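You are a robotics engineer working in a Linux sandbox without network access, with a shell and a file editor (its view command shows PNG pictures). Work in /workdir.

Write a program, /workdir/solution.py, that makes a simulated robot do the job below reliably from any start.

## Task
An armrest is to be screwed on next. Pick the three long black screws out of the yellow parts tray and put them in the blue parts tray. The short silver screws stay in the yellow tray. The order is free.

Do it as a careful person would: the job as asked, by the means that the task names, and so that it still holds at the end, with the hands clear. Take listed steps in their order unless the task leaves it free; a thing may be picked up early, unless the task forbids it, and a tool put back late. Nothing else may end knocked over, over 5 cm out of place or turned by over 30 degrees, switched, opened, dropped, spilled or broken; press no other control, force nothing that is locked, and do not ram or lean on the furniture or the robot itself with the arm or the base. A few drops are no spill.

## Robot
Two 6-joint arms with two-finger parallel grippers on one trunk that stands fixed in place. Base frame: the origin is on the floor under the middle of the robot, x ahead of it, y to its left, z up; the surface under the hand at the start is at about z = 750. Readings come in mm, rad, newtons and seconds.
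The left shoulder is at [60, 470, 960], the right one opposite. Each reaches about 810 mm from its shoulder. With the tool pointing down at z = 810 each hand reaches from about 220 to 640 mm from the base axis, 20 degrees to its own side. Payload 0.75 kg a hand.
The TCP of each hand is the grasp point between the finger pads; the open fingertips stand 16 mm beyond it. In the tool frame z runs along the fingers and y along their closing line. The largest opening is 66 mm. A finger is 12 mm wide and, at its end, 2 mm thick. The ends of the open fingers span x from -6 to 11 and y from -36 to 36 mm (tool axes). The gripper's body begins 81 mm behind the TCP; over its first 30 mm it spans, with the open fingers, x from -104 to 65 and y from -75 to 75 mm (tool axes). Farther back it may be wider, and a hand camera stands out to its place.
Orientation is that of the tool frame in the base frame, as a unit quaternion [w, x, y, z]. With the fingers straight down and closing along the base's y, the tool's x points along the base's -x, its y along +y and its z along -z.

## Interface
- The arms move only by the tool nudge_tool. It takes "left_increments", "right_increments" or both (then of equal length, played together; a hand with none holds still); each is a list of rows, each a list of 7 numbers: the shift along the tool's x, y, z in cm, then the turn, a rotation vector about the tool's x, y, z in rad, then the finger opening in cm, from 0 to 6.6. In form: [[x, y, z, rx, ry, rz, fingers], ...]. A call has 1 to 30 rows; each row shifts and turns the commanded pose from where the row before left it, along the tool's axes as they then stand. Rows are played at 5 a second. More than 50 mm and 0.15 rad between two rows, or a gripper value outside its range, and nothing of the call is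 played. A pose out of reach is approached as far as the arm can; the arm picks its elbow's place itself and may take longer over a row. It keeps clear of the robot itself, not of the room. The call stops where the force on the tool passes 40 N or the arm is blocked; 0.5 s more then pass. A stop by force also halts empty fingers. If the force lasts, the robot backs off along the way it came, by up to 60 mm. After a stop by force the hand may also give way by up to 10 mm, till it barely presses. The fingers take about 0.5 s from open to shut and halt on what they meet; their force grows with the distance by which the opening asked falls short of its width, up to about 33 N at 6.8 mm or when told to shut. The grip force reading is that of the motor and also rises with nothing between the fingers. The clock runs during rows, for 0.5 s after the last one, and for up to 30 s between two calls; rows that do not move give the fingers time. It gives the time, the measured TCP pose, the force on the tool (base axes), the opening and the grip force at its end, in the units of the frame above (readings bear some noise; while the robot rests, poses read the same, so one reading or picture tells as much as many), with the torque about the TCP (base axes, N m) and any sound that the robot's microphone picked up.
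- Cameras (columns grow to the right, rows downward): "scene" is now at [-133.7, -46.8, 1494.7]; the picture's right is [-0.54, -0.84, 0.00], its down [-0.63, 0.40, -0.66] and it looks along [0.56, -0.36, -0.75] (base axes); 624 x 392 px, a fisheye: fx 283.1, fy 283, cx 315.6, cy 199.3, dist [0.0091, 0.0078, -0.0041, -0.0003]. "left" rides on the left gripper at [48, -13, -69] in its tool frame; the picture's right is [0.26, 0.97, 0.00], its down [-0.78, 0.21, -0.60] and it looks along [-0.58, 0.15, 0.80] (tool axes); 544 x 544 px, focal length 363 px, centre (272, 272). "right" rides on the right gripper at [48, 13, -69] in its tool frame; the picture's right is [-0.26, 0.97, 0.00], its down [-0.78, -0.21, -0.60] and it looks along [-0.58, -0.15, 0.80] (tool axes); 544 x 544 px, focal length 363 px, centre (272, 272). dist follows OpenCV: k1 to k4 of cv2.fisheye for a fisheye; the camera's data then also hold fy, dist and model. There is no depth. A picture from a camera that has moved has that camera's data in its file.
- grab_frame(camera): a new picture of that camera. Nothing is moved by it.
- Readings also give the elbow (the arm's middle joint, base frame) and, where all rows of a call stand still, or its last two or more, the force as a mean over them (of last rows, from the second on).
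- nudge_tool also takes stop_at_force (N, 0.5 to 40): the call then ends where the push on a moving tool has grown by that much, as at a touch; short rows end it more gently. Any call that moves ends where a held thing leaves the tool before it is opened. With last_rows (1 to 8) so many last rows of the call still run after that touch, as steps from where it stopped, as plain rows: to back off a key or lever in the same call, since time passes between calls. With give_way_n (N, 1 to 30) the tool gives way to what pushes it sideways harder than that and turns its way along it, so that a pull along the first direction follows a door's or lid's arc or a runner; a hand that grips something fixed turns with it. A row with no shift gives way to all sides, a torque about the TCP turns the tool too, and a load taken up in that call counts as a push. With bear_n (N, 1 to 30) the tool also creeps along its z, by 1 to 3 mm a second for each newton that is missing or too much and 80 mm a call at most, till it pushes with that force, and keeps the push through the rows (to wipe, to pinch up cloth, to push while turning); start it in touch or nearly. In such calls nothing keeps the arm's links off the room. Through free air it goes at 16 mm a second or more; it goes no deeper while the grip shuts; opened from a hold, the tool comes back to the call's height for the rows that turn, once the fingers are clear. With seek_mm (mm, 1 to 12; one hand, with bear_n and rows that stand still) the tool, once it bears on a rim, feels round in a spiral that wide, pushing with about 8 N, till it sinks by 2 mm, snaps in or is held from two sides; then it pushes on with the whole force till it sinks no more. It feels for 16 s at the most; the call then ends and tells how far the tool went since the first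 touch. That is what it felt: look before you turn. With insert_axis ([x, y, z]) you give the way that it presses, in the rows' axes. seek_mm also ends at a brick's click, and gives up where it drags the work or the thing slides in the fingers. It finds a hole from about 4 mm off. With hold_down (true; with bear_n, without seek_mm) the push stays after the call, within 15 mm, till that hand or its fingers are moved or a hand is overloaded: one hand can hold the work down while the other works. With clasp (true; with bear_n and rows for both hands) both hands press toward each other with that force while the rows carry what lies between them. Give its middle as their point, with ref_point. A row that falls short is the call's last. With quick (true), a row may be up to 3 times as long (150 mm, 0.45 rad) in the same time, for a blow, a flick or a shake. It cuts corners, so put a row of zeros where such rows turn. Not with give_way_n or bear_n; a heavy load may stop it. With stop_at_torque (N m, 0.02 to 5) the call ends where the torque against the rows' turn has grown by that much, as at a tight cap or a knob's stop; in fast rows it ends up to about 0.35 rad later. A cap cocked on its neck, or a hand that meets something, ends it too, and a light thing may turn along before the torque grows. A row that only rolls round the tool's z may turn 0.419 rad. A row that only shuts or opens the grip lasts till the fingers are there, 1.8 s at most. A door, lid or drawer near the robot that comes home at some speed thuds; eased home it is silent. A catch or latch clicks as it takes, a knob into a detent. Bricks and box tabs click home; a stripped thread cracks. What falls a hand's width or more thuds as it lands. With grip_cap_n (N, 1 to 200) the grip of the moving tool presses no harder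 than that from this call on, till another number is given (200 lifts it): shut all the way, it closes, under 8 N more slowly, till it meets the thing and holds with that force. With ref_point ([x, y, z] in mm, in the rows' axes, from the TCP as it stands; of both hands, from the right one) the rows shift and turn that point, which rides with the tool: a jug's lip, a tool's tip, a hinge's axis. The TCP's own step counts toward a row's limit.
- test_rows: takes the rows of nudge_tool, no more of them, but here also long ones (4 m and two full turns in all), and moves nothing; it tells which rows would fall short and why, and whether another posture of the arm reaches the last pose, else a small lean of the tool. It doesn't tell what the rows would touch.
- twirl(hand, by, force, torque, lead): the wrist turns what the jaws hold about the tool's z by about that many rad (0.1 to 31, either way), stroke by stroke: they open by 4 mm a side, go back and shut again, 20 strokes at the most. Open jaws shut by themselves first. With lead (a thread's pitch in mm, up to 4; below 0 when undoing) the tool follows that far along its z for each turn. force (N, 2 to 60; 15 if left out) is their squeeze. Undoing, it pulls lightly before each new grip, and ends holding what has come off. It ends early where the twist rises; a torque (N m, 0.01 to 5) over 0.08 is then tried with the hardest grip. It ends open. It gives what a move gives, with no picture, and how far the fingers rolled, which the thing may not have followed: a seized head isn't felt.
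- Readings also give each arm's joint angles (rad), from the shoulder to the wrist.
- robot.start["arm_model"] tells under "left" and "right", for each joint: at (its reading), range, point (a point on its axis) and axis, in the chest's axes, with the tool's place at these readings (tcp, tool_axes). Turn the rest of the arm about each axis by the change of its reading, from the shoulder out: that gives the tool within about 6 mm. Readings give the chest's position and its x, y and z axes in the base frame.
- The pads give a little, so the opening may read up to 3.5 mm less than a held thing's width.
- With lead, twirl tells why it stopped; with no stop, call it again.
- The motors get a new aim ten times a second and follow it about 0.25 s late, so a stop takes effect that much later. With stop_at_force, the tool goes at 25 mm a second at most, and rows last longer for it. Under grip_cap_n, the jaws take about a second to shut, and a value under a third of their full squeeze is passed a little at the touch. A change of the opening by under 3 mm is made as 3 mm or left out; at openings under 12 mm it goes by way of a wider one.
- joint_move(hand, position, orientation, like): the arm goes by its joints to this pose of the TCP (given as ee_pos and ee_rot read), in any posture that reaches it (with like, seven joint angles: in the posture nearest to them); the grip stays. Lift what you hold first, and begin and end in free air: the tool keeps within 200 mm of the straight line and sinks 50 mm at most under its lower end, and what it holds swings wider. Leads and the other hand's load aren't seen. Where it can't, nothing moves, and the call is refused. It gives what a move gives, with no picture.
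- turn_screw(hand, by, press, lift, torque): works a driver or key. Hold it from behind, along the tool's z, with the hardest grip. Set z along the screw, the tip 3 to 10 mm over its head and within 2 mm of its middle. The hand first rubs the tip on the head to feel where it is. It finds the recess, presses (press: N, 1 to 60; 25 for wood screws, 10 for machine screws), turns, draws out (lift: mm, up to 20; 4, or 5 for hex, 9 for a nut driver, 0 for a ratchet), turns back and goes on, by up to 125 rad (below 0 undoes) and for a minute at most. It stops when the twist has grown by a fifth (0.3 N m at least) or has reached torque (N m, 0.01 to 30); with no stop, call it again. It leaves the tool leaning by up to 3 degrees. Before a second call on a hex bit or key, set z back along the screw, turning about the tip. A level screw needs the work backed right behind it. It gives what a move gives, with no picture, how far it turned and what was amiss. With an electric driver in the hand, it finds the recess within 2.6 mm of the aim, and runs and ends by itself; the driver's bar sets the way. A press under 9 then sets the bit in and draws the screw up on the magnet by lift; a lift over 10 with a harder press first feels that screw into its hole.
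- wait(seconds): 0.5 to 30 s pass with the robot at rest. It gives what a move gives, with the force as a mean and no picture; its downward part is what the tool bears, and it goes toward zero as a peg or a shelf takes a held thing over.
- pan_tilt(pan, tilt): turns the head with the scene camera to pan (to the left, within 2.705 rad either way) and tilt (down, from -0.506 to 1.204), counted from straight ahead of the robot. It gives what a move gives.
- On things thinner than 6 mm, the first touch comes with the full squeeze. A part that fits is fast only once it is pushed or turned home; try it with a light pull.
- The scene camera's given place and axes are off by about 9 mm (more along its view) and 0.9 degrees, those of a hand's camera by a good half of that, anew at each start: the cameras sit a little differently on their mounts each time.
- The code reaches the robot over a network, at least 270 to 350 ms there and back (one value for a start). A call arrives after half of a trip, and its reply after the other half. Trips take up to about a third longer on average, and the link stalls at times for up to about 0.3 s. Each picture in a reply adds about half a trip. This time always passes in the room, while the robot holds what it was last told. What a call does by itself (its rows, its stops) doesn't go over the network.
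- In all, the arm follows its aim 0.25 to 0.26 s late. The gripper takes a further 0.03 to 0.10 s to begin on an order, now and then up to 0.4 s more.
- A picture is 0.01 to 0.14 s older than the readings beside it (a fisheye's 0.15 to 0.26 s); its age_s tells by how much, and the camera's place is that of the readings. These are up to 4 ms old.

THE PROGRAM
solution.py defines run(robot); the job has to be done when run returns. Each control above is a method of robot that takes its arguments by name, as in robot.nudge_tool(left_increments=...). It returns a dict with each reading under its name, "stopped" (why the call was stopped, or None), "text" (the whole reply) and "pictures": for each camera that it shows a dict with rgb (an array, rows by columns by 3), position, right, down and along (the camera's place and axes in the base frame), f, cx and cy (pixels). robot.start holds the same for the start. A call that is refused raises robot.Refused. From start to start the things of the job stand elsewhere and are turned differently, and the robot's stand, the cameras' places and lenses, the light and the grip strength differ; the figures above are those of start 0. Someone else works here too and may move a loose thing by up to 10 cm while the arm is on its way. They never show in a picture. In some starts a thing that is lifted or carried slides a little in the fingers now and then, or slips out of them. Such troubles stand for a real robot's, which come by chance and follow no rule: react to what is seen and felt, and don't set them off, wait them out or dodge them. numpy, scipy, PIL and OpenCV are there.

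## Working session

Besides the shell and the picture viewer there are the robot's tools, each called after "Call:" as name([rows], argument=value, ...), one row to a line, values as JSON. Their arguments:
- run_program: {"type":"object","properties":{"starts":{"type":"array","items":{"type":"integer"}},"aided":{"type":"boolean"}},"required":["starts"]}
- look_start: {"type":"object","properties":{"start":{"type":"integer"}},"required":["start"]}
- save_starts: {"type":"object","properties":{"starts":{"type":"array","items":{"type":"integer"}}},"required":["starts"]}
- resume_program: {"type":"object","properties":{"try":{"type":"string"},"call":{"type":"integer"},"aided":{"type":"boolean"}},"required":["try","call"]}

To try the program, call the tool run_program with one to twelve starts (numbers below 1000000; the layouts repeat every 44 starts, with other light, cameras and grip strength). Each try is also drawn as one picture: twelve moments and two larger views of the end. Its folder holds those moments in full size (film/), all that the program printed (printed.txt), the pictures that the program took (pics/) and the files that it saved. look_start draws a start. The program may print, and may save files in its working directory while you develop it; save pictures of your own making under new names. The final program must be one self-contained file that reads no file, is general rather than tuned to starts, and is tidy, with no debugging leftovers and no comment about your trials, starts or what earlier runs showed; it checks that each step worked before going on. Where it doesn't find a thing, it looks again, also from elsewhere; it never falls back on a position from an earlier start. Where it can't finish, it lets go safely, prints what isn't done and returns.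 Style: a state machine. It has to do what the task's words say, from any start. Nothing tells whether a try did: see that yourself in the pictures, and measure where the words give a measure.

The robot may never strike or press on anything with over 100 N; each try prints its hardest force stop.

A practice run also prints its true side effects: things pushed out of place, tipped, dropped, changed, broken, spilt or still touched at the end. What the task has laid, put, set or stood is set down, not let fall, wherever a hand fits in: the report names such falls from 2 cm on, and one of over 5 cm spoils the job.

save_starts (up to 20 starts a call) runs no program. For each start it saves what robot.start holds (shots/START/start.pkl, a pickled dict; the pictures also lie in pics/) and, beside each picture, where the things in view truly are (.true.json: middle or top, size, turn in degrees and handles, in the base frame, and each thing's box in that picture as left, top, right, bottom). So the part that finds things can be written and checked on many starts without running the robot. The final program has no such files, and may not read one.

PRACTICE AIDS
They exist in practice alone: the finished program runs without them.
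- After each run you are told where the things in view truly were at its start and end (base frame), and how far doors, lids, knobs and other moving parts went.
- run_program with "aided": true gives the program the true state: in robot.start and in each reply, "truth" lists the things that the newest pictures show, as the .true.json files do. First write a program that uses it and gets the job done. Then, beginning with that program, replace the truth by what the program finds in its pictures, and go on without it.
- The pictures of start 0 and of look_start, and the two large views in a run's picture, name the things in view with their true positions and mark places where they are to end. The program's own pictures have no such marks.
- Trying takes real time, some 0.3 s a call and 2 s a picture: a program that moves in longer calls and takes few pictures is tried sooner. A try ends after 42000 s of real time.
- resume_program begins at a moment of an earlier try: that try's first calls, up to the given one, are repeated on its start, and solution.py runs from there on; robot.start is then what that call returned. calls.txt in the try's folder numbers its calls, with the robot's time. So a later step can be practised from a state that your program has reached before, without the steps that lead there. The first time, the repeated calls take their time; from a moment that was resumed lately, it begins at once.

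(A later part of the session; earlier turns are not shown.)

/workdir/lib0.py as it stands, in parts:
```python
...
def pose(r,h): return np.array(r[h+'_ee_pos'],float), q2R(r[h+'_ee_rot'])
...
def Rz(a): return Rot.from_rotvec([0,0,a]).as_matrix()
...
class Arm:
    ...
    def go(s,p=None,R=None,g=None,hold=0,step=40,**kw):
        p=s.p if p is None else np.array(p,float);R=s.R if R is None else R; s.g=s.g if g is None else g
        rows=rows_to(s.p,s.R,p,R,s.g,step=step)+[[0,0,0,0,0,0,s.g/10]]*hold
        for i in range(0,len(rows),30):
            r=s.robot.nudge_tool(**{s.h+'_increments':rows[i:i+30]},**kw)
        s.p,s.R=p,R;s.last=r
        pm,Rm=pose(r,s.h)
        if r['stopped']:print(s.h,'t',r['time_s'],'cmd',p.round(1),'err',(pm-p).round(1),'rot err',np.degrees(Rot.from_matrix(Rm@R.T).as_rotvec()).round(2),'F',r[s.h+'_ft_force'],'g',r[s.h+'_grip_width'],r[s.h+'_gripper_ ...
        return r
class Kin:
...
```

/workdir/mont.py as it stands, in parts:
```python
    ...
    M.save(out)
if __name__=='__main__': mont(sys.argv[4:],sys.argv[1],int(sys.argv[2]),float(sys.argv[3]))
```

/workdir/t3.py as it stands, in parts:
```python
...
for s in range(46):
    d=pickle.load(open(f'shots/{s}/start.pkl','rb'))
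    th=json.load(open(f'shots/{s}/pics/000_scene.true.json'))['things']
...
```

View /workdir/a.png

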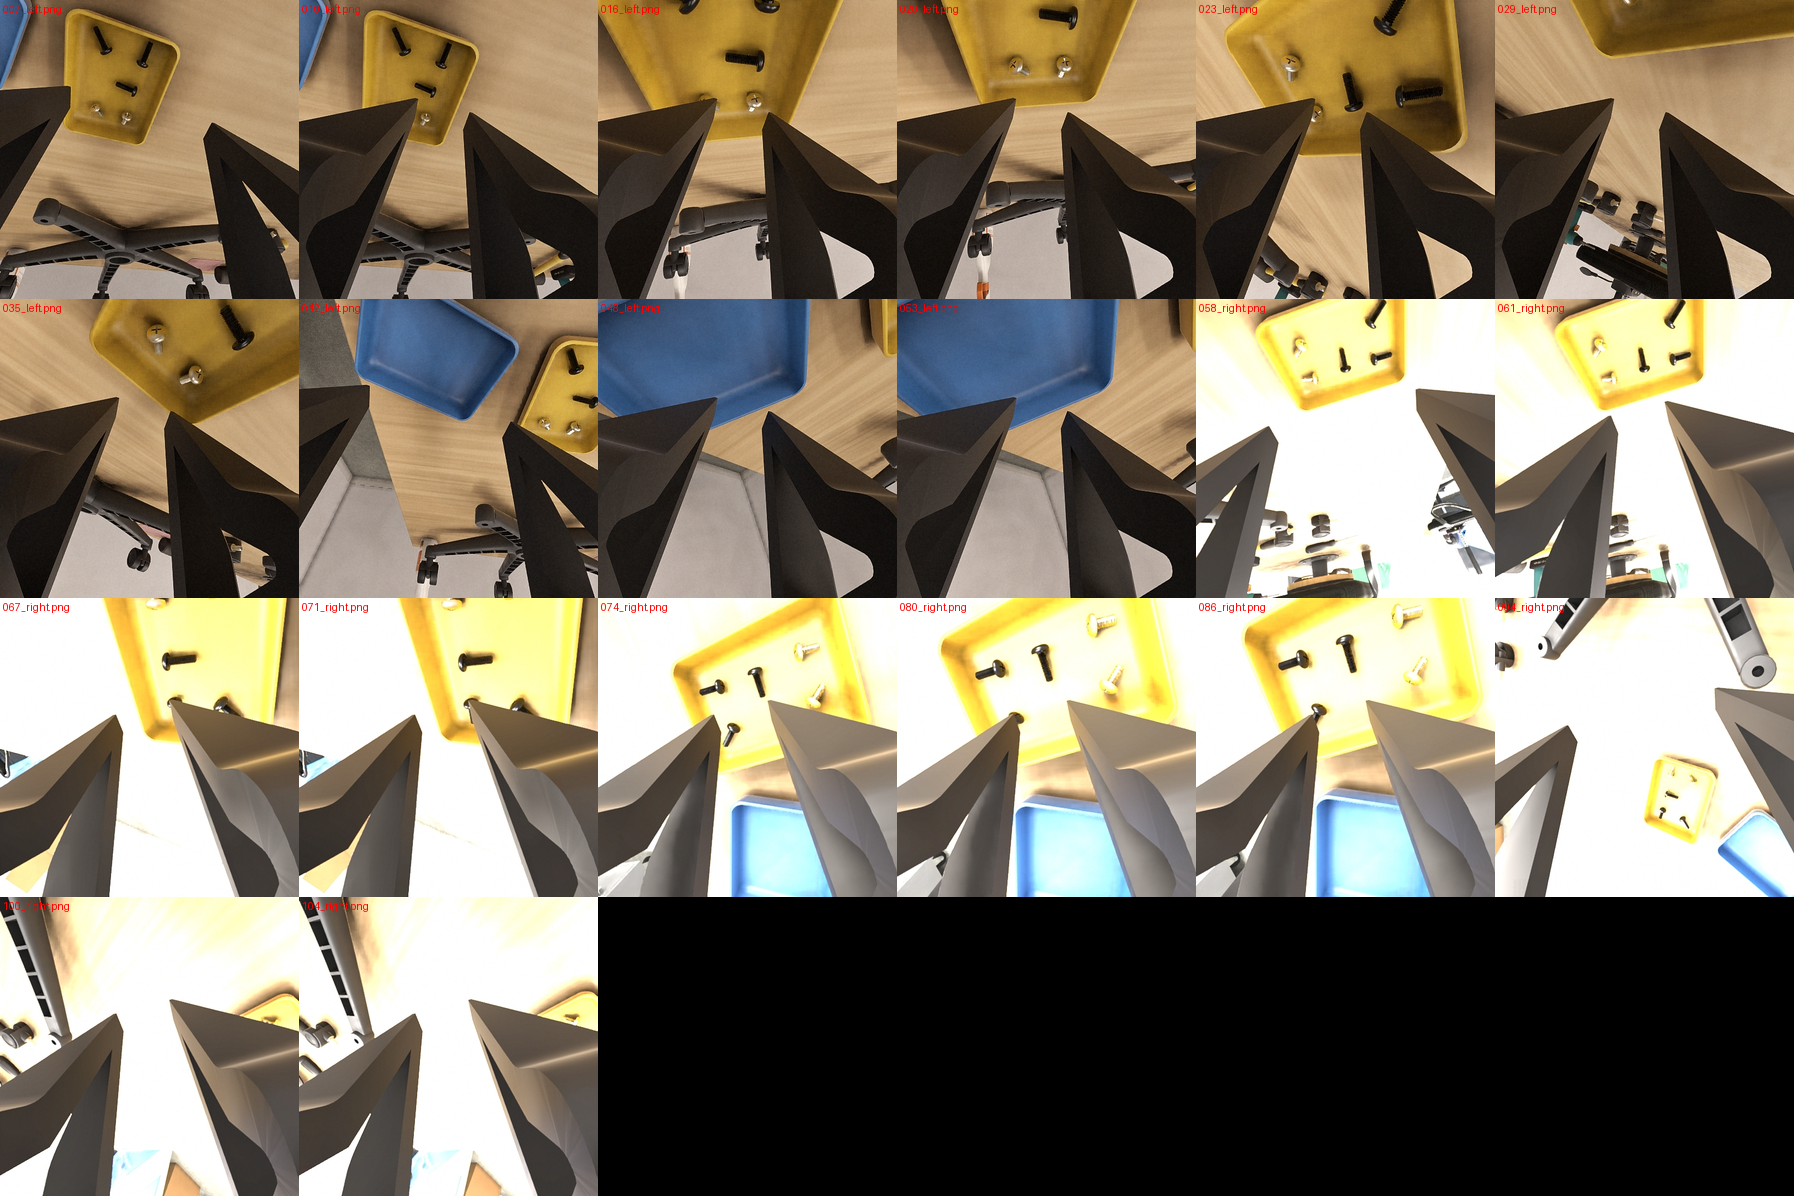

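```bash
cd /workdir; python3 - <<'E'
import pickle
for s in (1,19,33,39):
    st,log=pickle.load(open(f'runs/006_start{s}/log.pkl','rb'))
    for kind,h,p,R,g,r in log:
        if kind=='move':
            ex=[l for l in r['text'].split('\n') if not l.startswith(('left_','right_','time_s','chest','head','left joints','right joints'))]
            if ex: print(s,r['time_s'],r['stopped'] is not None,ex,[k for k in r if k not in st])
print(log[5][5]['truth'])
E
```

```text
1 87.4 False ['right hand out of reach, approached as far as the arm can: row 13 (row 13: joint 6 at its end (1 is at the shoulder); short by 3.0 mm and 0.122 rad)'] ['right hand out of reach, approached as far as the arm can', "right joints allow a turn about the tool's z of"]
1 93.0 False ['right hand out of reach, approached as far as the arm can: row 1 (row 1: joint 6 at its end (1 is at the shoulder); short by 4.0 mm and 0.087 rad)'] ['right hand out of reach, approached as far as the arm can', "right joints allow a turn about the tool's z of"]
1 98.4 False ['right hand out of reach, approached as far as the arm can: row 1 (row 1: joint 6 at its end (1 is at the shoulder); short by 2.0 mm and 0.105 rad)'] ['right hand out of reach, approached as far as the arm can', "right joints allow a turn about the tool's z of"]
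1 111.9 True ['stops so far: 1, the hardest at 40 N', 'stopped in row 2 (right hand): the force on the tool passed its limit at 40 N (the readings are from after the stop); the commanded pose is now the measured one'] ["right joints allow a turn about the tool's z of", 'stops so far', 'stopped in row 2 (right hand)']
1 114.5 False ['right hand out of reach, approached as far as the arm can: row 8 (row 8: the arm is stretched; short by 3.0 mm and 0.052 rad)', 'stops so far: 1, the hardest at 40 N'] ['right hand out of reach, approached as far as the arm can', "right joints allow a turn about the tool's z of", 'stops so far']
1 116.1 False ['right hand out of reach, approached as far as the arm can: row 1 (row 1: the arm is stretched; short by 7.0 mm and 0.0 rad)', 'stops so far: 1, the hardest at 40 N'] ['right hand out of reach, approached as far as the arm can', "right joints allow a turn about the tool's z of", 'stops so far']
1 117.4 False ['stops so far: 1, the hardest at 40 N'] ["right joints allow a turn about the tool's z of", 'stops so far']
1 118.6 False ['stops so far: 1, the hardest at 40 N'] ["right joints allow a turn about the tool's z of", 'stops so far']
33 81.0 False ['right hand out of reach, approached as far as the arm can: row 13 (row 13: joint 6 at its end (1 is at the shoulder); short by 3.0 mm and 0.087 rad)'] ['right hand out of reach, approached as far as the arm can', "right joints allow a turn about the tool's z of"]
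33 86.5 False ['right hand out of reach, approached as far as the arm can: row 1 (row 1: joint 6 at its end (1 is at the shoulder); short by 1.0 mm and 0.122 rad)'] ['right hand out of reach, approached as far as the arm can', "right joints allow a turn about the tool's z of"]
33 111.7 False ['right hand out of reach, approached as far as the arm can: row 11 (row 11: joint 6 at its end (1 is at the shoulder); short by 3.0 mm and 0.052 rad)'] ['right hand out of reach, approached as far as the arm can', "right joints allow a turn about the tool's z of"]
39 92.7 True ['stops so far: 1, the hardest at 40 N', 'stopped in row 2 (right hand): the force on the tool passed its limit at 40 N (the readings are from after the stop); the commanded pose is now the measured one'] ["right joints allow a turn about the tool's z of", 'stops so far', 'stopped in row 2 (right hand)']
39 93.9 False ['stops so far: 1, the hardest at 40 N'] ["right joints allow a turn about the tool's z of", 'stops so far']
39 95.8 True ['stops so far: 2, the hardest at 40 N', 'stopped in row 6 (right hand): the force on the tool passed its limit at 40 N (the readings are from after the stop); the commanded pose is now the measured one'] ["right joints allow a turn about the tool's z of", 'stops so far', 'stopped in row 6 (right hand)']
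39 97.5 False ['stops so far: 2, the hardest at 40 N'] ["right joints allow a turn about the tool's z of", 'stops so far']
39 98.7 False ['stops so far: 2, the hardest at 40 N'] ["right joints allow a turn about the tool's z of", 'stops so far']
39 99.9 False ['stops so far: 2, the hardest at 40 N'] ["right joints allow a turn about the tool's z of", 'stops so far']
39 104.8 False ['stops so far: 2, the hardest at 40 N'] ["right joints allow a turn about the tool's z of", 'stops so far']
39 106.5 False ['stops so far: 2, the hardest at 40 N'] ["right joints allow a turn about the tool's z of", 'stops so far']
39 107.8 False ['stops so far: 2, the hardest at 40 N'] ["right joints allow a turn about the tool's z of", 'stops so far']
39 109.0 False ['stops so far: 2, the hardest at 40 N'] ["right joints allow a turn about the tool's z of", 'stops so far']
39 112.2 False ['stops so far: 2, the hardest at 40 N'] ["right joints allow a turn about the tool's z of", 'stops so far']
39 113.8 False ['stops so far: 2, the hardest at 40 N'] ["right joints allow a turn about the tool's z of", 'stops so far']
39 115.1 False ['stops so far: 2, the hardest at 40 N'] ["right joints allow a turn about the tool's z of", 'stops so far']
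39 116.3 False ['stops so far: 2, the hardest at 40 N'] ["right joints allow a turn about the tool's z of", 'stops so far']
39 118.1 False ['stops so far: 2, the hardest at 40 N'] ["right joints allow a turn about the tool's z of", 'stops so far']
39 119.8 False ['stops so far: 2, the hardest at 40 N'] ["right joints allow a turn about the tool's z of", 'stops so far']
39 121.0 False ['stops so far: 2, the hardest at 40 N'] ["right joints allow a turn about the tool's z of", 'stops so far']
39 122.3 False ['stops so far: 2, the hardest at 40 N'] ["right joints allow a turn about the tool's z of", 'stops so far']
[{'name': 'long screw', 'centre': [518.0, 54.0, 759.0], 'size': [13.0, 13.0, 24.0], 'yaw': -108.0, 'tilt': 80, 'foot_top_z': [749.0, 769.0]}, {'name': 'parts tray', 'centre': [436.0, -137.0, 763.0], 'size': [130.0, 100.0, 26.0], 'yaw': -112.0, 'tilt': 0, 'foot_top_z': [750.0, 776.0]}, {'name': 'long screw', 'centre': [487.0, 24.0, 759.0], 'size': [13.0, 13.0, 24.0], 'yaw': -61.0, 'tilt': 80, 'foot_top_z': [749.0, 769.0]}, {'name': 'long screw', 'centre': [539.0, 19.0, 759.0], 'size': [13.0, 13.0, 24.0], 'yaw': -14.0, 'tilt': 80, 'foot_top_z': [749.0, 769.0]}, {'name': 'parts tray', 'centre': [532.0, 9.0, 763.0], 'size': [130.0, 100.0, 26.0], 'yaw': -45.0, 'tilt': 0, 'foot_top_z': [750.0, 776.0]}, {'name': 'short screw', 'centre': [549.0, -27.0, 759.0], 'size': [13.0, 13.0, 18.0], 'yaw': -138.0, 'tilt': 75, 'foot_top_z': [749.0, 769.0]}, {'name': 'short screw', 'centre': [575.0, -5.0, 759.0], 'size': [13.0, 13.0, 18.0], 'yaw': 175.0, 'tilt': 75, 'foot_top_z': [749.0, 769.0]}, {'name': 'spares drawer', 'centre': [725.0, 181.0, 625.0], 'handles': [[578.0, 327.0, 640.0]], 'moves': 'slides', 'axis': [-0.71, 0.71, 0.0], 'now': 0.0, 'shut_open': [0.0, 360.0]}]
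```

```bash
cd /workdir; cat > t5.py <<'E'
import cv2,numpy as np,glob
fs=[f'runs/006_start1/pics/{n}.png' for n in('007_left','023_left','058_right','080_right')]+[sorted(glob.glob(f'runs/006_start{s}/pics/*{h}.png'))[k] for s,h,k in((19,'right',1),(19,'right',4),(33,'left',1),(39,'left',3))]
out=[]
for f in fs:
    im=cv2.imread(f)[...,::-1]
    L=np.log(cv2.GaussianBlur(im.astype(np.float32),(0,0),.8)+10)
    y=L[...,1]-L[...,2]
    a=cv2.applyColorMap(np.clip(y*170,0,255).astype(np.uint8),cv2.COLORMAP_TURBO)
    v=cv2.applyColorMap(im.max(2),cv2.COLORMAP_TURBO)
    out.append(np.vstack([im[:300,:,::-1],a[:300],v[:300]]))
cv2.imwrite('a.png',cv2.resize(np.vstack([np.hstack(out[:4]),np.hstack(out[4:])]),None,fx=.8,fy=.8,interpolation=cv2.INTER_AREA))
E
python3 t5.py
```

```text
(no output)
```

View /workdir/a.png

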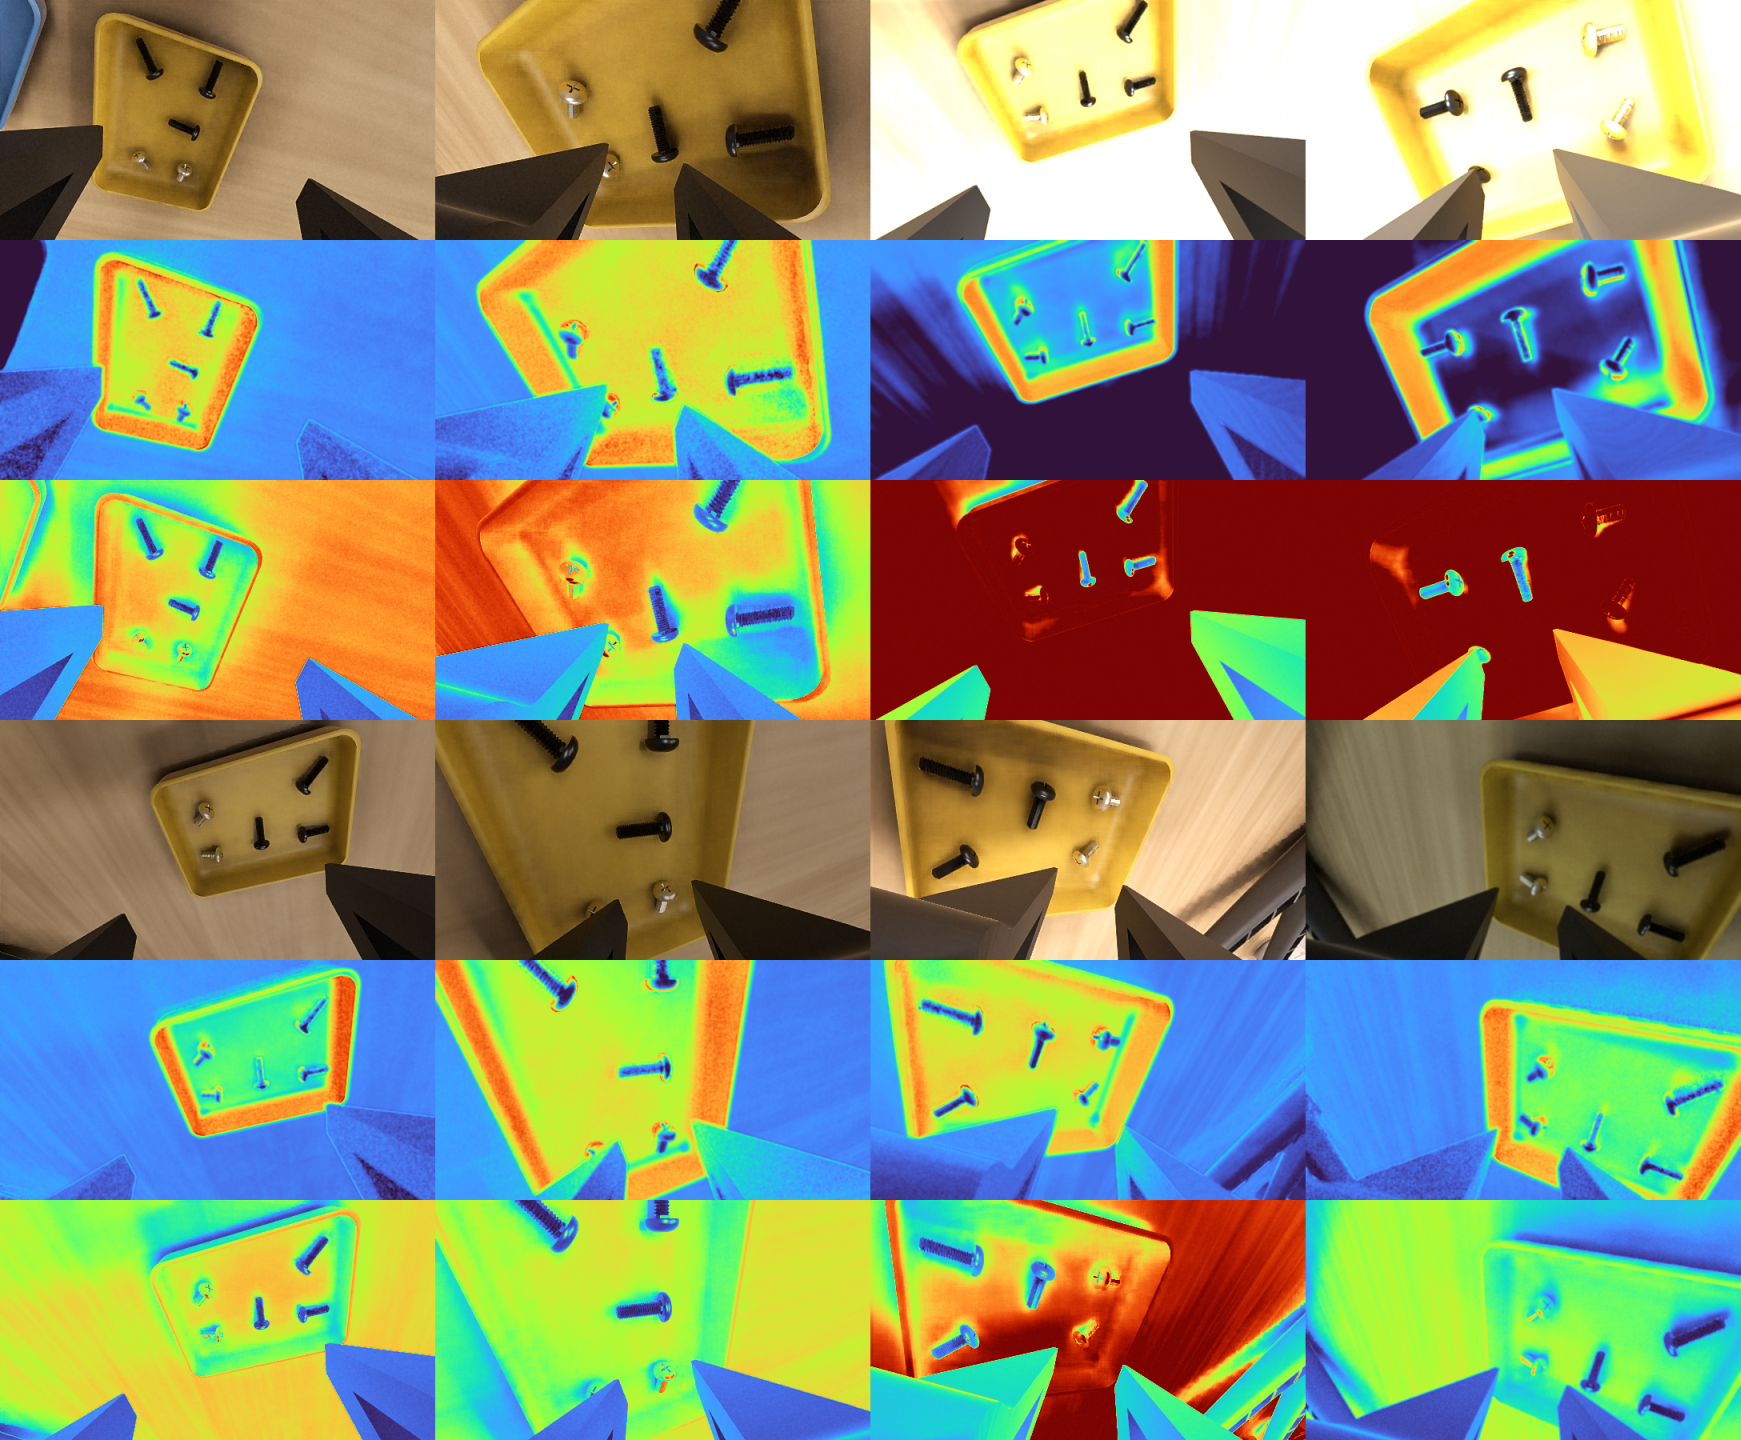

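```bash
cd /workdir; cat > t6.py <<'E'
from lib0 import *
import cv2,glob,json
from scipy.optimize import least_squares
from scipy.ndimage import map_coordinates
np.set_printoptions(linewidth=200,suppress=True,precision=3)
NOM={'right':(np.array([48,13,-69.]),np.array([[-0.257,0.967,0],[-0.776,-0.206,-0.596],[-0.576,-0.154,0.803]]).T),
     'left':(np.array([48,-13,-69.]),np.array([[0.257,0.967,0],[-0.776,0.206,-0.596],[-0.576,0.154,0.803]]).T)}
def verts(m,g,s,H=32):
    xn,xf,t,sn,sf,so,si,y0=m
    return np.array([[x+sx*h,s*(g/2+y0+y+sy*h),16-h] for h in(0,H) for x,sx in((xn,sn),(xf,-sf)) for y,sy in((0,si),(t,so))])
def proj(X,c,C): v=(X-c)@C; return v[:,:2]/v[:,2:]*363.1+271.5
def cam(x,h): return NOM[h][0]+x[:3],Rot.from_rotvec(x[3:6]).as_matrix()@Rot.from_matrix(NOM[h][1]).as_matrix()
def samples(m,g,c,C):
    out=[]
    for s in(-1,1):
        uv=proj(verts(m,g,s),c,C);hull=cv2.convexHull(uv.astype(np.float32),returnPoints=False)[:,0]
        for a,b in zip(hull,np.roll(hull,-1)):
            if a>=4 and b>=4: continue
            n=int(np.linalg.norm(uv[a]-uv[b])/4)
            out+=[(s,a,b,(k+.5)/n) for k in range(n)]
    return np.array(out)
def pts(m,g,c,C,S):
    U={s:proj(verts(m,g,s),c,C) for s in(-1,1)}
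    A=np.where(S[:,:1]<0,U[-1][S[:,1].astype(int)],U[1][S[:,1].astype(int)]);B=np.where(S[:,:1]<0,U[-1][S[:,2].astype(int)],U[1][S[:,2].astype(int)])
    d=B-A;n=np.c_[d[:,1],-d[:,0]]/np.linalg.norm(d,axis=1)[:,None]
    return A+d*S[:,3:],n
def edges(V,p,n,R):
    t=np.arange(-R,R+.01,.5);q=p[:,None]+n[:,None]*t[:,None]
    pr=map_coordinates(V,[q[...,1],q[...,0]],order=1,mode='nearest');gr=np.gradient(pr,axis=1)
    k=gr[:,1:-1].argmax(1)+1;i=np.arange(len(k));a,b,c=gr[i,k-1],gr[i,k],gr[i,k+1]
    off=t[k]+.5*np.clip(.5*(a-c)/np.minimum(a-2*b+c,-1e-6),-1,1)
    return p+n*off[:,None],b>3
def fit(groups,m0,freem,x0=None,Rs=(40,25,12,6,3,3)):
    # groups: list of (hand,[(rgb,g)])
    m=np.array(m0,float);X=np.zeros((len(groups),6)) if x0 is None else x0.copy()
    Vs=[[cv2.GaussianBlur(im.max(2).astype(np.float32),(0,0),.8) for im,g in G] for h,G in groups]
    for R in Rs:
        obs=[]
        for i,(h,G) in enumerate(groups):
            c,C=cam(X[i],h)
            for V,(im,g) in zip(Vs[i],G):
                S=samples(m,g,c,C);p,n=pts(m,g,c,C,S);q,ok=edges(V,p,n,R);ok&=(q>3).all(1)&(q<540).all(1)
                obs.append((i,h,g,S[ok],q[ok]))
        def f(z):
            mm=m.copy();mm[freem]=z[:len(freem)];XX=z[len(freem):].reshape(-1,6);r=[]
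            for i,h,g,S,q in obs:
                p,n=pts(mm,g,*cam(XX[i],h),S);r.append(((q-p)*n).sum(1))
            return np.concatenate(r+[(XX/np.array([8,8,8,.006,.006,.006])).ravel()*(1 if R<10 else 4)])
        r=least_squares(f,np.r_[m[freem],X.ravel()],loss='cauchy',f_scale=max(.7,R/6),max_nfev=15)
        m[freem]=r.x[:len(freem)];X=r.x[len(freem):].reshape(-1,6)
    return m,X,np.median(np.abs(r.fun))
if __name__=='__main__':
    P='runs/004_start0/pics/'
    G=[(cv2.imread(P+f'{n:03d}_right.png')[...,::-1],g) for n,g in((7,66.1),(14,39.9),(16,23.9),(19,12.2))]
    m0=[8.5,-1.8,1.3,.3,.3,.4,0,0]
    m,X,e=fit([('right',G)],m0,[1,2,3,4,5,6,7],np.array([[0,-2.6,-11.3,0,0,0]]));print(m,X,e)
    gs=[('right',G)];x0=[X[0]]
    for s in(1,19,33,39):
        st,log=pickle.load(open(f'runs/006_start{s}/log.pkl','rb'))
        for h in('left','right'):
            G=[];last=None
            for kind,hh,p,R,g,r in log:
                if kind=='move':last=r
                elif hh==h and h in r['pictures']:G.append((r['pictures'][h]['rgb'],last[h+'_grip_width']))
            if G:
                mm,X,e=fit([(h,G[:2])],m,[]);print(s,h,X,e);gs.append((h,G[:2]));x0.append(X[0])
    m,X,e=fit(gs,m,[1,2,3,4,5,6,7],np.array(x0),(3,3));print(m,e);print(X)
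    Xs={'left':[],'right':[]}
    for s in range(46):
        d=pickle.load(open(f'shots/{s}/start.pkl','rb'))
        for h in Xs:
            mm,X,e=fit([(h,[(d['pictures'][h]['rgb'],d[h+'_grip_width'])])],m,[])
            if e<.4:Xs[h].append(X[0])
    for h in Xs: a=np.array(Xs[h]);print(h,len(a),a.mean(0),a.std(0),a.min(0),a.max(0))
E
time python3 t6.py
```

```text
[ 8.5   -1.462  1.829  0.19   0.362  0.445  0.099 -0.096] [[  0.979  -0.844 -10.967   0.003   0.     -0.003]] 0.1593137499537156
1 left [[-1.837  4.007  0.411 -0.007 -0.005 -0.007]] 0.18751037986391783
1 right [[-3.508 -0.636  5.58  -0.006 -0.004 -0.   ]] 0.238918401299605
19 left [[ 0.275  3.784 -1.998  0.008 -0.001  0.005]] 0.12446961391517815
19 right [[ 1.127 -1.176  1.369  0.008  0.012  0.009]] 0.13231067011161718
33 left [[  2.167   0.429 -10.935   0.      0.008  -0.003]] 0.11458966449802185
33 right [[10.292  5.127 -5.685  0.003  0.015 -0.001]] 0.11839969036904087
39 left [[ 4.909 -2.9   -3.506  0.003  0.012 -0.005]] 0.1526203908466493
39 right [[-2.901 -4.398 11.029 -0.003  0.005  0.008]] 0.23773479105844897
[ 8.5   -1.357  1.711  0.193  0.363  0.445  0.099 -0.039] 0.15131605004069199
[[  1.177  -0.789 -11.216   0.003  -0.001  -0.003]
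 [ -1.697   3.981   0.251  -0.007  -0.005  -0.008]
 [ -3.262  -0.708   5.415  -0.007  -0.006  -0.001]
 [  0.503   3.675  -2.201   0.007  -0.002   0.004]
 [  1.319  -1.172   1.154   0.008   0.011   0.008]
 [  2.486   0.216 -11.515  -0.      0.006  -0.004]
 [ 10.513   5.11   -5.895   0.002   0.014  -0.001]
 [  5.102  -2.95   -3.743   0.003   0.011  -0.005]
 [ -2.695  -4.364  10.884  -0.003   0.003   0.008]]
left 46 [-0.936  0.499 -0.907 -0.003  0.007 -0.005] [3.779 3.891 5.702 0.014 0.009 0.029] [ -7.605 -20.938 -11.997  -0.09   -0.006  -0.198] [ 8.411  4.546 14.987  0.011  0.051  0.01 ]
right 46 [-0.509 -0.129  0.334  0.002  0.005  0.001] [4.092 3.654 4.671 0.004 0.006 0.005] [ -7.642  -7.596 -11.31   -0.006  -0.007  -0.007] [10.513  9.069 10.804  0.01   0.016  0.01 ]
real	0m9.543s
user	0m11.143s
sys	0m0.112s
```

```bash
cd /workdir; cat > t7.py <<'E'
from lib0 import *
import cv2,glob,json,sys
import t6
from scipy.optimize import least_squares
from scipy.ndimage import map_coordinates
np.set_printoptions(linewidth=200,suppress=True,precision=1)
M=[8.5,-1.357,1.711,0.193,0.363,0.445,0.099,-0.039];TIP=np.array([3.5,0,16])
def ring(a=65,b=50,r=12,step=4):
    P=[];N=[]
    for k,(sx,sy) in enumerate(((1,1),(-1,1),(-1,-1),(1,-1))):
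        c=np.array([sx*(a-r),sy*(b-r)])
        for t in np.linspace(0,np.pi/2,6)+k*np.pi/2: n=np.array([np.cos(t),np.sin(t)]);P.append(c+r*n);N.append(n)
        L=2*((a,b)[k%2]-r);d=np.array([-n[1],n[0]]);m=int(2*((65,50)[k%2]-12)/step)
        for j in range(1,m):P.append(c+r*n+d*L*j/m);N.append(n)
    return np.array(P),np.array(N)
def campose(x,p,R,mount):
    R2=Rot.from_rotvec([x[3],x[4],0]).as_matrix()@R
    return p+R@TIP+[0,0,x[5]]+R2@(mount[0]-TIP),R2@mount[1]
def place(x,P,z=776):
    c,s=np.cos(x[2]),np.sin(x[2]);return np.c_[P@np.array([[c,s],[-s,c]])+x[:2],np.full(len(P),z)]
def fit(rgb,p,R,mount,x0,colour,rad=12,Rs=(45,30,20,12,6,3,2)):
    L=np.log(cv2.GaussianBlur(rgb.astype(np.float32),(0,0),.8)+10)
    col=L[...,1]-L[...,2] if colour=='y' else L[...,2]-L[...,0]
    br=L[...,1];x=np.array(x0,float);P,N=ring(r=rad)
    V=rgb.max(2);dark=cv2.dilate((V<.4*np.percentile(V,80)).astype(np.uint8),np.ones((5,5)))
    for Rr in Rs:
        c,C=campose(x,p,R,mount);W=place(x,P);Nw=place(x,P+N)-W
        uv=t6.proj(W,c,C);T=np.c_[-Nw[:,1],Nw[:,0],Nw[:,2]];d=t6.proj(W+T,c,C)-uv;n=np.c_[d[:,1],-d[:,0]];n/=np.linalg.norm(n,axis=1)[:,None]
        n*=np.sign(((t6.proj(W+Nw,c,C)-uv)*n).sum(1))[:,None]
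        near=((c-W)*Nw).sum(1)>0
        t=np.arange(-Rr,Rr+.01,.5);q=uv[:,None]+n[:,None]*t[:,None]
        sm=lambda I:map_coordinates(I,[q[...,1],q[...,0]],order=1,mode='nearest')
        g=-np.gradient(sm(col),axis=1);g=np.where(near[:,None]&(Rr<15),-np.gradient(sm(br),axis=1)*.7+np.maximum(g,0)*.5,g)
        g[sm(dark)>0]=0
        k=g[:,1:-1].argmax(1)+1;i=np.arange(len(k));a,b,cc=g[i,k-1],g[i,k],g[i,k+1]
        Q=uv+n*(t[k]+.5*np.clip(.5*(a-cc)/np.minimum(a-2*b+cc,-1e-6),-1,1))[:,None]
        ok=(b>.02)&(Q>2).all(1)&(Q<541).all(1)&(((W-c)@C)[:,2]>20)
        def f(z): return np.r_[((Q-t6.proj(place(z,P),*campose(z,p,R,mount)))*n).sum(1)[ok],(z-x0)/np.array([20,20,.1,.05,.05,15])*(1+Rr/4)]
        r=least_squares(f,x,loss='cauchy',f_scale=max(.7,Rr/5),x_scale=[1,1,.01,.01,.01,1],max_nfev=15);x=r.x
    res=r.fun[:-6]
    return x,int((np.abs(res)<1).sum()),np.median(np.abs(res)) if len(res) else 9,t6.proj(place(x,P),*campose(x,p,R,mount)),Q[ok]
if __name__=='__main__':
  ims=[]
  for s in map(int,sys.argv[1:]):
    st,log=pickle.load(open(f'runs/006_start{s}/log.pkl','rb'))
    tr=[t for t in st['truth'] if t['name']=='parts tray' and t['yaw']==-45][0]
    for h in('left','right'):
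        G=[]
        for kind,hh,p,R,g,r in log:
            if kind=='move':last=r
            elif hh==h and h in r['pictures']:G.append((r['pictures'][h]['rgb'],last[h+'_grip_width'],last))
        if not G:continue
        mount=t6.cam(t6.fit([(h,[g[:2] for g in G[:2]])],M,[])[1][0],h)
        x0=np.r_[tr['centre'][:2],np.radians(-45),0,0,0];K=Kin(st,h);xp=x0
        for rgb,g,r in G[:7]:
            p,R=pose(r,h);o=[fit(rgb,p,R,mount,xp,'y',rad) for rad in(8,10,12,14)];x,n,e,uv,Q=o[2]
            if n>50 and xp is x0: xp=x
            q=np.array(r[h+'_joint angles'])[K.J];az=np.arctan2(*(p-K.S)[1::-1]);Ra=Rz(az)
            print(s,h,'tip true-read (rad,tan,z)',Ra.T@np.r_[x0[:2]-x[:2],x[5]],'rot',np.degrees(Ra.T@np.r_[x[3:5],x0[2]-x[2]]),[a[1] for a in o],round(e,2),'z',round(p[2]),'q',' '.join(f'{v:.2f}' for v in q))
            im=rgb[...,::-1].copy()
            for u in uv: cv2.circle(im,tuple(np.clip(u,-99,999).round().astype(int)),2,(0,0,255),-1)
            for u in Q: cv2.circle(im,tuple(u.round().astype(int)),1,(0,255,0),-1)
            ims.append(im[:340])
  while len(ims)%7:ims.append(ims[0]*0)
  cv2.imwrite('a.png',cv2.resize(np.vstack([np.hstack(ims[i:i+7]) for i in range(0,len(ims),7)]),None,fx=.5,fy=.5,interpolation=cv2.INTER_AREA))
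E
time python3 t7.py 1 19 33 39
```

```text
1 left tip true-read (rad,tan,z) [-0.6  5.6  2.9] rot [2.4 1.6 1.3] [84, 90, 93, 89] 0.19 z 903 q 0.78 0.89 0.69 -0.01 1.41 0.02
1 left tip true-read (rad,tan,z) [-0.6  4.1  3. ] rot [3.1 1.8 1.4] [76, 82, 86, 84] 0.13 z 903 q 0.78 0.90 0.68 -0.01 1.41 0.01
1 left tip true-read (rad,tan,z) [ 1.9  0.1 -2.4] rot [1.9 0.9 0.8] [42, 47, 48, 52] 0.21 z 826 q 0.83 0.92 0.96 -0.19 0.83 -0.09
1 left tip true-read (rad,tan,z) [ 7.3 -2.8 -0.2] rot [3.4 3.8 2.7] [47, 43, 46, 44] 0.19 z 849 q 0.85 0.90 0.92 -0.20 0.85 -0.08
1 left tip true-read (rad,tan,z) [-0.9 -2.5 -4.9] rot [ 1.   1.2 -0.2] [37, 45, 52, 50] 0.29 z 817 q 0.71 0.87 1.10 0.27 0.70 0.65
1 left tip true-read (rad,tan,z) [ 4.3 -0.  -2.6] rot [2.7 1.3 1.4] [34, 34, 36, 36] 0.19 z 843 q 0.77 0.94 0.89 -0.26 0.81 1.13
1 left tip true-read (rad,tan,z) [ 1.5  3.5 -0.8] rot [-1.   3.8  0.5] [27, 39, 24, 35] 0.82 z 844 q 0.79 1.06 0.62 0.04 0.96 0.43
1 right tip true-read (rad,tan,z) [ 2.1  2.4 12.6] rot [0.8 0.  0.5] [77, 80, 86, 87] 0.23 z 910 q 0.74 0.87 0.72 0.09 1.29 -0.04
1 right tip true-read (rad,tan,z) [ 1.9  1.8 12.8] rot [ 0.9 -0.1  0.6] [77, 79, 86, 87] 0.18 z 910 q 0.74 0.87 0.72 0.09 1.29 -0.04
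1 right tip true-read (rad,tan,z) [1.4 1.1 9. ] rot [1.2 0.1 0.6] [43, 48, 49, 45] 0.14 z 842 q 0.83 0.88 0.98 -0.12 0.78 -1.46
1 right tip true-read (rad,tan,z) [0.6 2.3 7.7] rot [ 0.9 -0.3  0.3] [44, 48, 50, 46] 0.08 z 841 q 0.83 0.88 0.99 -0.11 0.78 -1.47
1 right tip true-read (rad,tan,z) [ 3.6  3.1 12.8] rot [-0.8  1.5 -0.3] [57, 64, 60, 60] 0.15 z 849 q 0.76 0.89 0.93 0.10 0.91 -3.06
1 right tip true-read (rad,tan,z) [-0.1  1.4  9.4] rot [ 0.3 -1.3  0.1] [39, 47, 48, 43] 0.26 z 825 q 0.77 0.91 0.96 0.08 0.90 -3.06
1 right tip true-read (rad,tan,z) [-1.9 -1.5  8.7] rot [ 2.6 -1.9 -0.2] [43, 50, 49, 45] 0.26 z 827 q 0.78 0.88 1.00 0.07 0.87 -3.06
19 left tip true-read (rad,tan,z) [-36.4   8.8 -10.1] rot [ -2.9 -20.3  -6.2] [45, 45, 49, 48] 0.21 z 911 q 1.00 0.94 0.57 -0.01 1.36 0.00
19 left tip true-read (rad,tan,z) [-2.   2.4 -1.9] rot [0.9 1.8 0.6] [59, 61, 63, 65] 0.14 z 826 q 0.98 0.93 0.97 0.00 0.69 1.63
19 left tip true-read (rad,tan,z) [-2.1  4.2 -3.5] rot [1.1 2.2 1.1] [58, 58, 60, 63] 0.13 z 822 q 0.99 0.93 0.98 -0.00 0.69 1.63
19 right tip true-read (rad,tan,z) [1.  6.6 9.2] rot [-2.3  0.   6. ] [92, 98, 99, 100] 0.18 z 911 q 0.68 0.90 0.65 0.03 1.36 -0.01
19 right tip true-read (rad,tan,z) [0.7 7.1 9.3] rot [-2.5  0.1  5.9] [94, 98, 99, 96] 0.18 z 910 q 0.68 0.90 0.65 0.03 1.36 -0.01
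19 right tip true-read (rad,tan,z) [0.9 2.3 4. ] rot [-3.1 -0.3  5.2] [43, 43, 32, 31] 0.33 z 842 q 0.73 0.93 0.90 -0.15 0.82 1.52
19 right tip true-read (rad,tan,z) [2.2 3.3 4.2] rot [-3.   0.4  4.6] [31, 32, 33, 34] 0.33 z 818 q 0.76 0.98 0.88 -0.17 0.84 1.56
19 right tip true-read (rad,tan,z) [1.9 6.1 7.4] rot [-4.7  1.9  5.2] [43, 47, 44, 49] 0.23 z 816 q 0.61 0.91 1.04 0.35 0.75 1.65
19 right tip true-read (rad,tan,z) [-0.9 -0.5  3.9] rot [-2.4  0.   4.4] [27, 32, 26, 29] 0.28 z 842 q 0.68 1.06 0.66 -0.07 0.84 0.66
19 right tip true-read (rad,tan,z) [ 4.2 -2.2  7.7] rot [-2.9  0.5  6.1] [32, 31, 33, 31] 0.1 z 834 q 0.72 0.97 0.86 0.16 0.78 -1.83
33 left tip true-read (rad,tan,z) [-2.   3.4  3.8] rot [-1.4 -1.   0.2] [60, 56, 51, 64] 0.29 z 839 q 0.75 1.01 0.75 0.10 0.83 -1.65
33 left tip true-read (rad,tan,z) [-1.1  4.5  3.1] rot [-2.3  0.   0.3] [55, 57, 67, 64] 0.28 z 824 q 0.75 1.00 0.83 0.10 0.81 -1.67
33 left tip true-read (rad,tan,z) [0.1 4.5 6.9] rot [-2.6 -0.3  0. ] [57, 64, 56, 57] 0.25 z 842 q 0.73 1.03 0.70 0.19 0.95 0.64
33 left tip true-read (rad,tan,z) [-1.5  0.7  3. ] rot [-0.9 -0.9  0.1] [48, 55, 57, 54] 0.25 z 835 q 0.79 1.07 0.61 0.03 1.05 -1.35
33 left tip true-read (rad,tan,z) [-2.1  2.   3.6] rot [-0.4 -0.2  0.2] [39, 40, 41, 43] 0.43 z 826 q 0.79 0.96 0.86 0.02 0.87 -1.87
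33 left tip true-read (rad,tan,z) [-4.5  8.  10.7] rot [-0.6 -1.2 -0.3] [3, 4, 4, 4] 0.22 z 837 q 1.07 1.13 0.53 0.00 0.90 0.55
33 left tip true-read (rad,tan,z) [ 0.1 -1.2  1.9] rot [ 10.   -6.9 -41.7] [8, 1, 6, 7] 0.44 z 846 q 1.08 1.13 0.51 -0.01 0.93 0.56
33 right tip true-read (rad,tan,z) [-1.   7.3  5.7] rot [-0.4 -1.5  4.4] [96, 101, 105, 104] 0.11 z 898 q 0.70 0.85 0.80 0.08 1.27 -0.03
33 right tip true-read (rad,tan,z) [-1.   7.5  5.6] rot [-0.5 -1.5  4.4] [86, 88, 94, 92] 0.13 z 898 q 0.70 0.85 0.78 0.08 1.29 -0.04
33 right tip true-read (rad,tan,z) [-3.   4.8  4. ] rot [-0.4 -2.1  4.3] [66, 68, 71, 76] 0.2 z 837 q 0.73 0.99 0.73 -0.04 1.14 -1.70
33 right tip true-read (rad,tan,z) [-3.4  3.9  4. ] rot [-0.  -1.7  4.6] [50, 57, 62, 60] 0.24 z 822 q 0.71 1.00 0.76 -0.04 1.11 -1.72
33 right tip true-read (rad,tan,z) [-0.4  4.5  4.4] rot [-1.3  0.6  4.1] [50, 52, 55, 58] 0.12 z 814 q 0.74 0.96 0.90 -0.19 0.93 -3.02
33 right tip true-read (rad,tan,z) [-4.9  7.   7. ] rot [-4.3 -2.3  2.6] [51, 49, 53, 51] 0.25 z 821 q 0.73 0.94 0.92 -0.20 0.92 -3.02
33 right tip true-read (rad,tan,z) [-5.   5.4  0.9] rot [0.4 0.1 4.6] [48, 50, 49, 49] 0.1 z 843 q 0.80 0.95 0.85 -0.47 1.14 -0.76
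39 left tip true-read (rad,tan,z) [1.4 0.6 5.3] rot [-0.9 -1.4  1.1] [94, 98, 103, 103] 0.14 z 914 q 0.78 0.91 0.60 0.00 1.62 0.01
39 left tip true-read (rad,tan,z) [ 1.3 -1.   5.1] rot [-0.3 -1.5  1.1] [69, 71, 72, 73] 0.18 z 914 q 0.78 0.92 0.59 0.00 1.63 0.00
39 left tip true-read (rad,tan,z) [ 0.3 -2.5  6.2] rot [-1.  -1.3  1.3] [59, 67, 67, 71] 0.2 z 842 q 0.83 0.86 1.04 -0.17 0.71 1.47
39 left tip true-read (rad,tan,z) [-0.7 -3.1  3.3] rot [ 0.2 -1.8  1.1] [61, 65, 58, 68] 0.22 z 843 q 0.83 0.87 1.03 -0.18 0.70 1.50
39 left tip true-read (rad,tan,z) [ 0.7 -0.6  2.5] rot [-1.4 -2.   1.5] [65, 66, 76, 76] 0.24 z 822 q 0.73 0.86 1.09 0.09 0.76 -1.46
39 left tip true-read (rad,tan,z) [ 0.3 -0.3  2.2] rot [-0.8 -2.2  1.5] [73, 73, 78, 79] 0.25 z 818 q 0.79 0.83 1.13 0.08 0.86 -1.02
39 left tip true-read (rad,tan,z) [ 7.4 -4.2  3.3] rot [0.4 0.7 3.3] [46, 47, 49, 52] 0.23 z 836 q 0.81 0.96 0.81 -0.03 0.99 -0.27
39 right tip true-read (rad,tan,z) [-2.4 -2.6 11.4] rot [ 1.9  1.3 -3.1] [98, 102, 101, 103] 0.15 z 905 q 0.86 0.81 0.86 -0.10 1.21 0.05
39 right tip true-read (rad,tan,z) [-2.2 -2.6 11.4] rot [ 1.9  1.3 -3.1] [83, 90, 88, 93] 0.17 z 905 q 0.86 0.81 0.86 -0.10 1.21 0.05
39 right tip true-read (rad,tan,z) [-5.8 -4.9  6.3] rot [ 4.2 -1.1 -1.1] [44, 42, 37, 37] 0.28 z 847 q 0.82 0.98 0.76 0.09 0.95 -0.75
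39 right tip true-read (rad,tan,z) [-5.3 -4.3  6.3] rot [ 4.2 -1.2 -1.2] [45, 41, 39, 39] 0.3 z 849 q 0.81 1.03 0.66 0.09 1.00 -0.75
39 right tip true-read (rad,tan,z) [-0.5  4.2  5.7] rot [ 1.2 -0.1 -3.6] [36, 35, 36, 36] 0.14 z 845 q 0.77 1.07 0.61 0.09 0.97 0.99
39 right tip true-read (rad,tan,z) [-0.4 -1.1  3.5] rot [ 2.6 -0.5 -3.6] [32, 34, 34, 29] 0.22 z 799 q 0.77 1.07 0.74 0.09 0.87 0.52
39 right tip true-read (rad,tan,z) [-2.4 -2.5 11.4] rot [ 1.9  1.2 -3.1] [0, 0, 0, 0] 9 z 769 q 0.80 1.01 0.96 0.22 0.80 2.69
real	0m8.834s
user	0m8.702s
sys	0m0.255s
```

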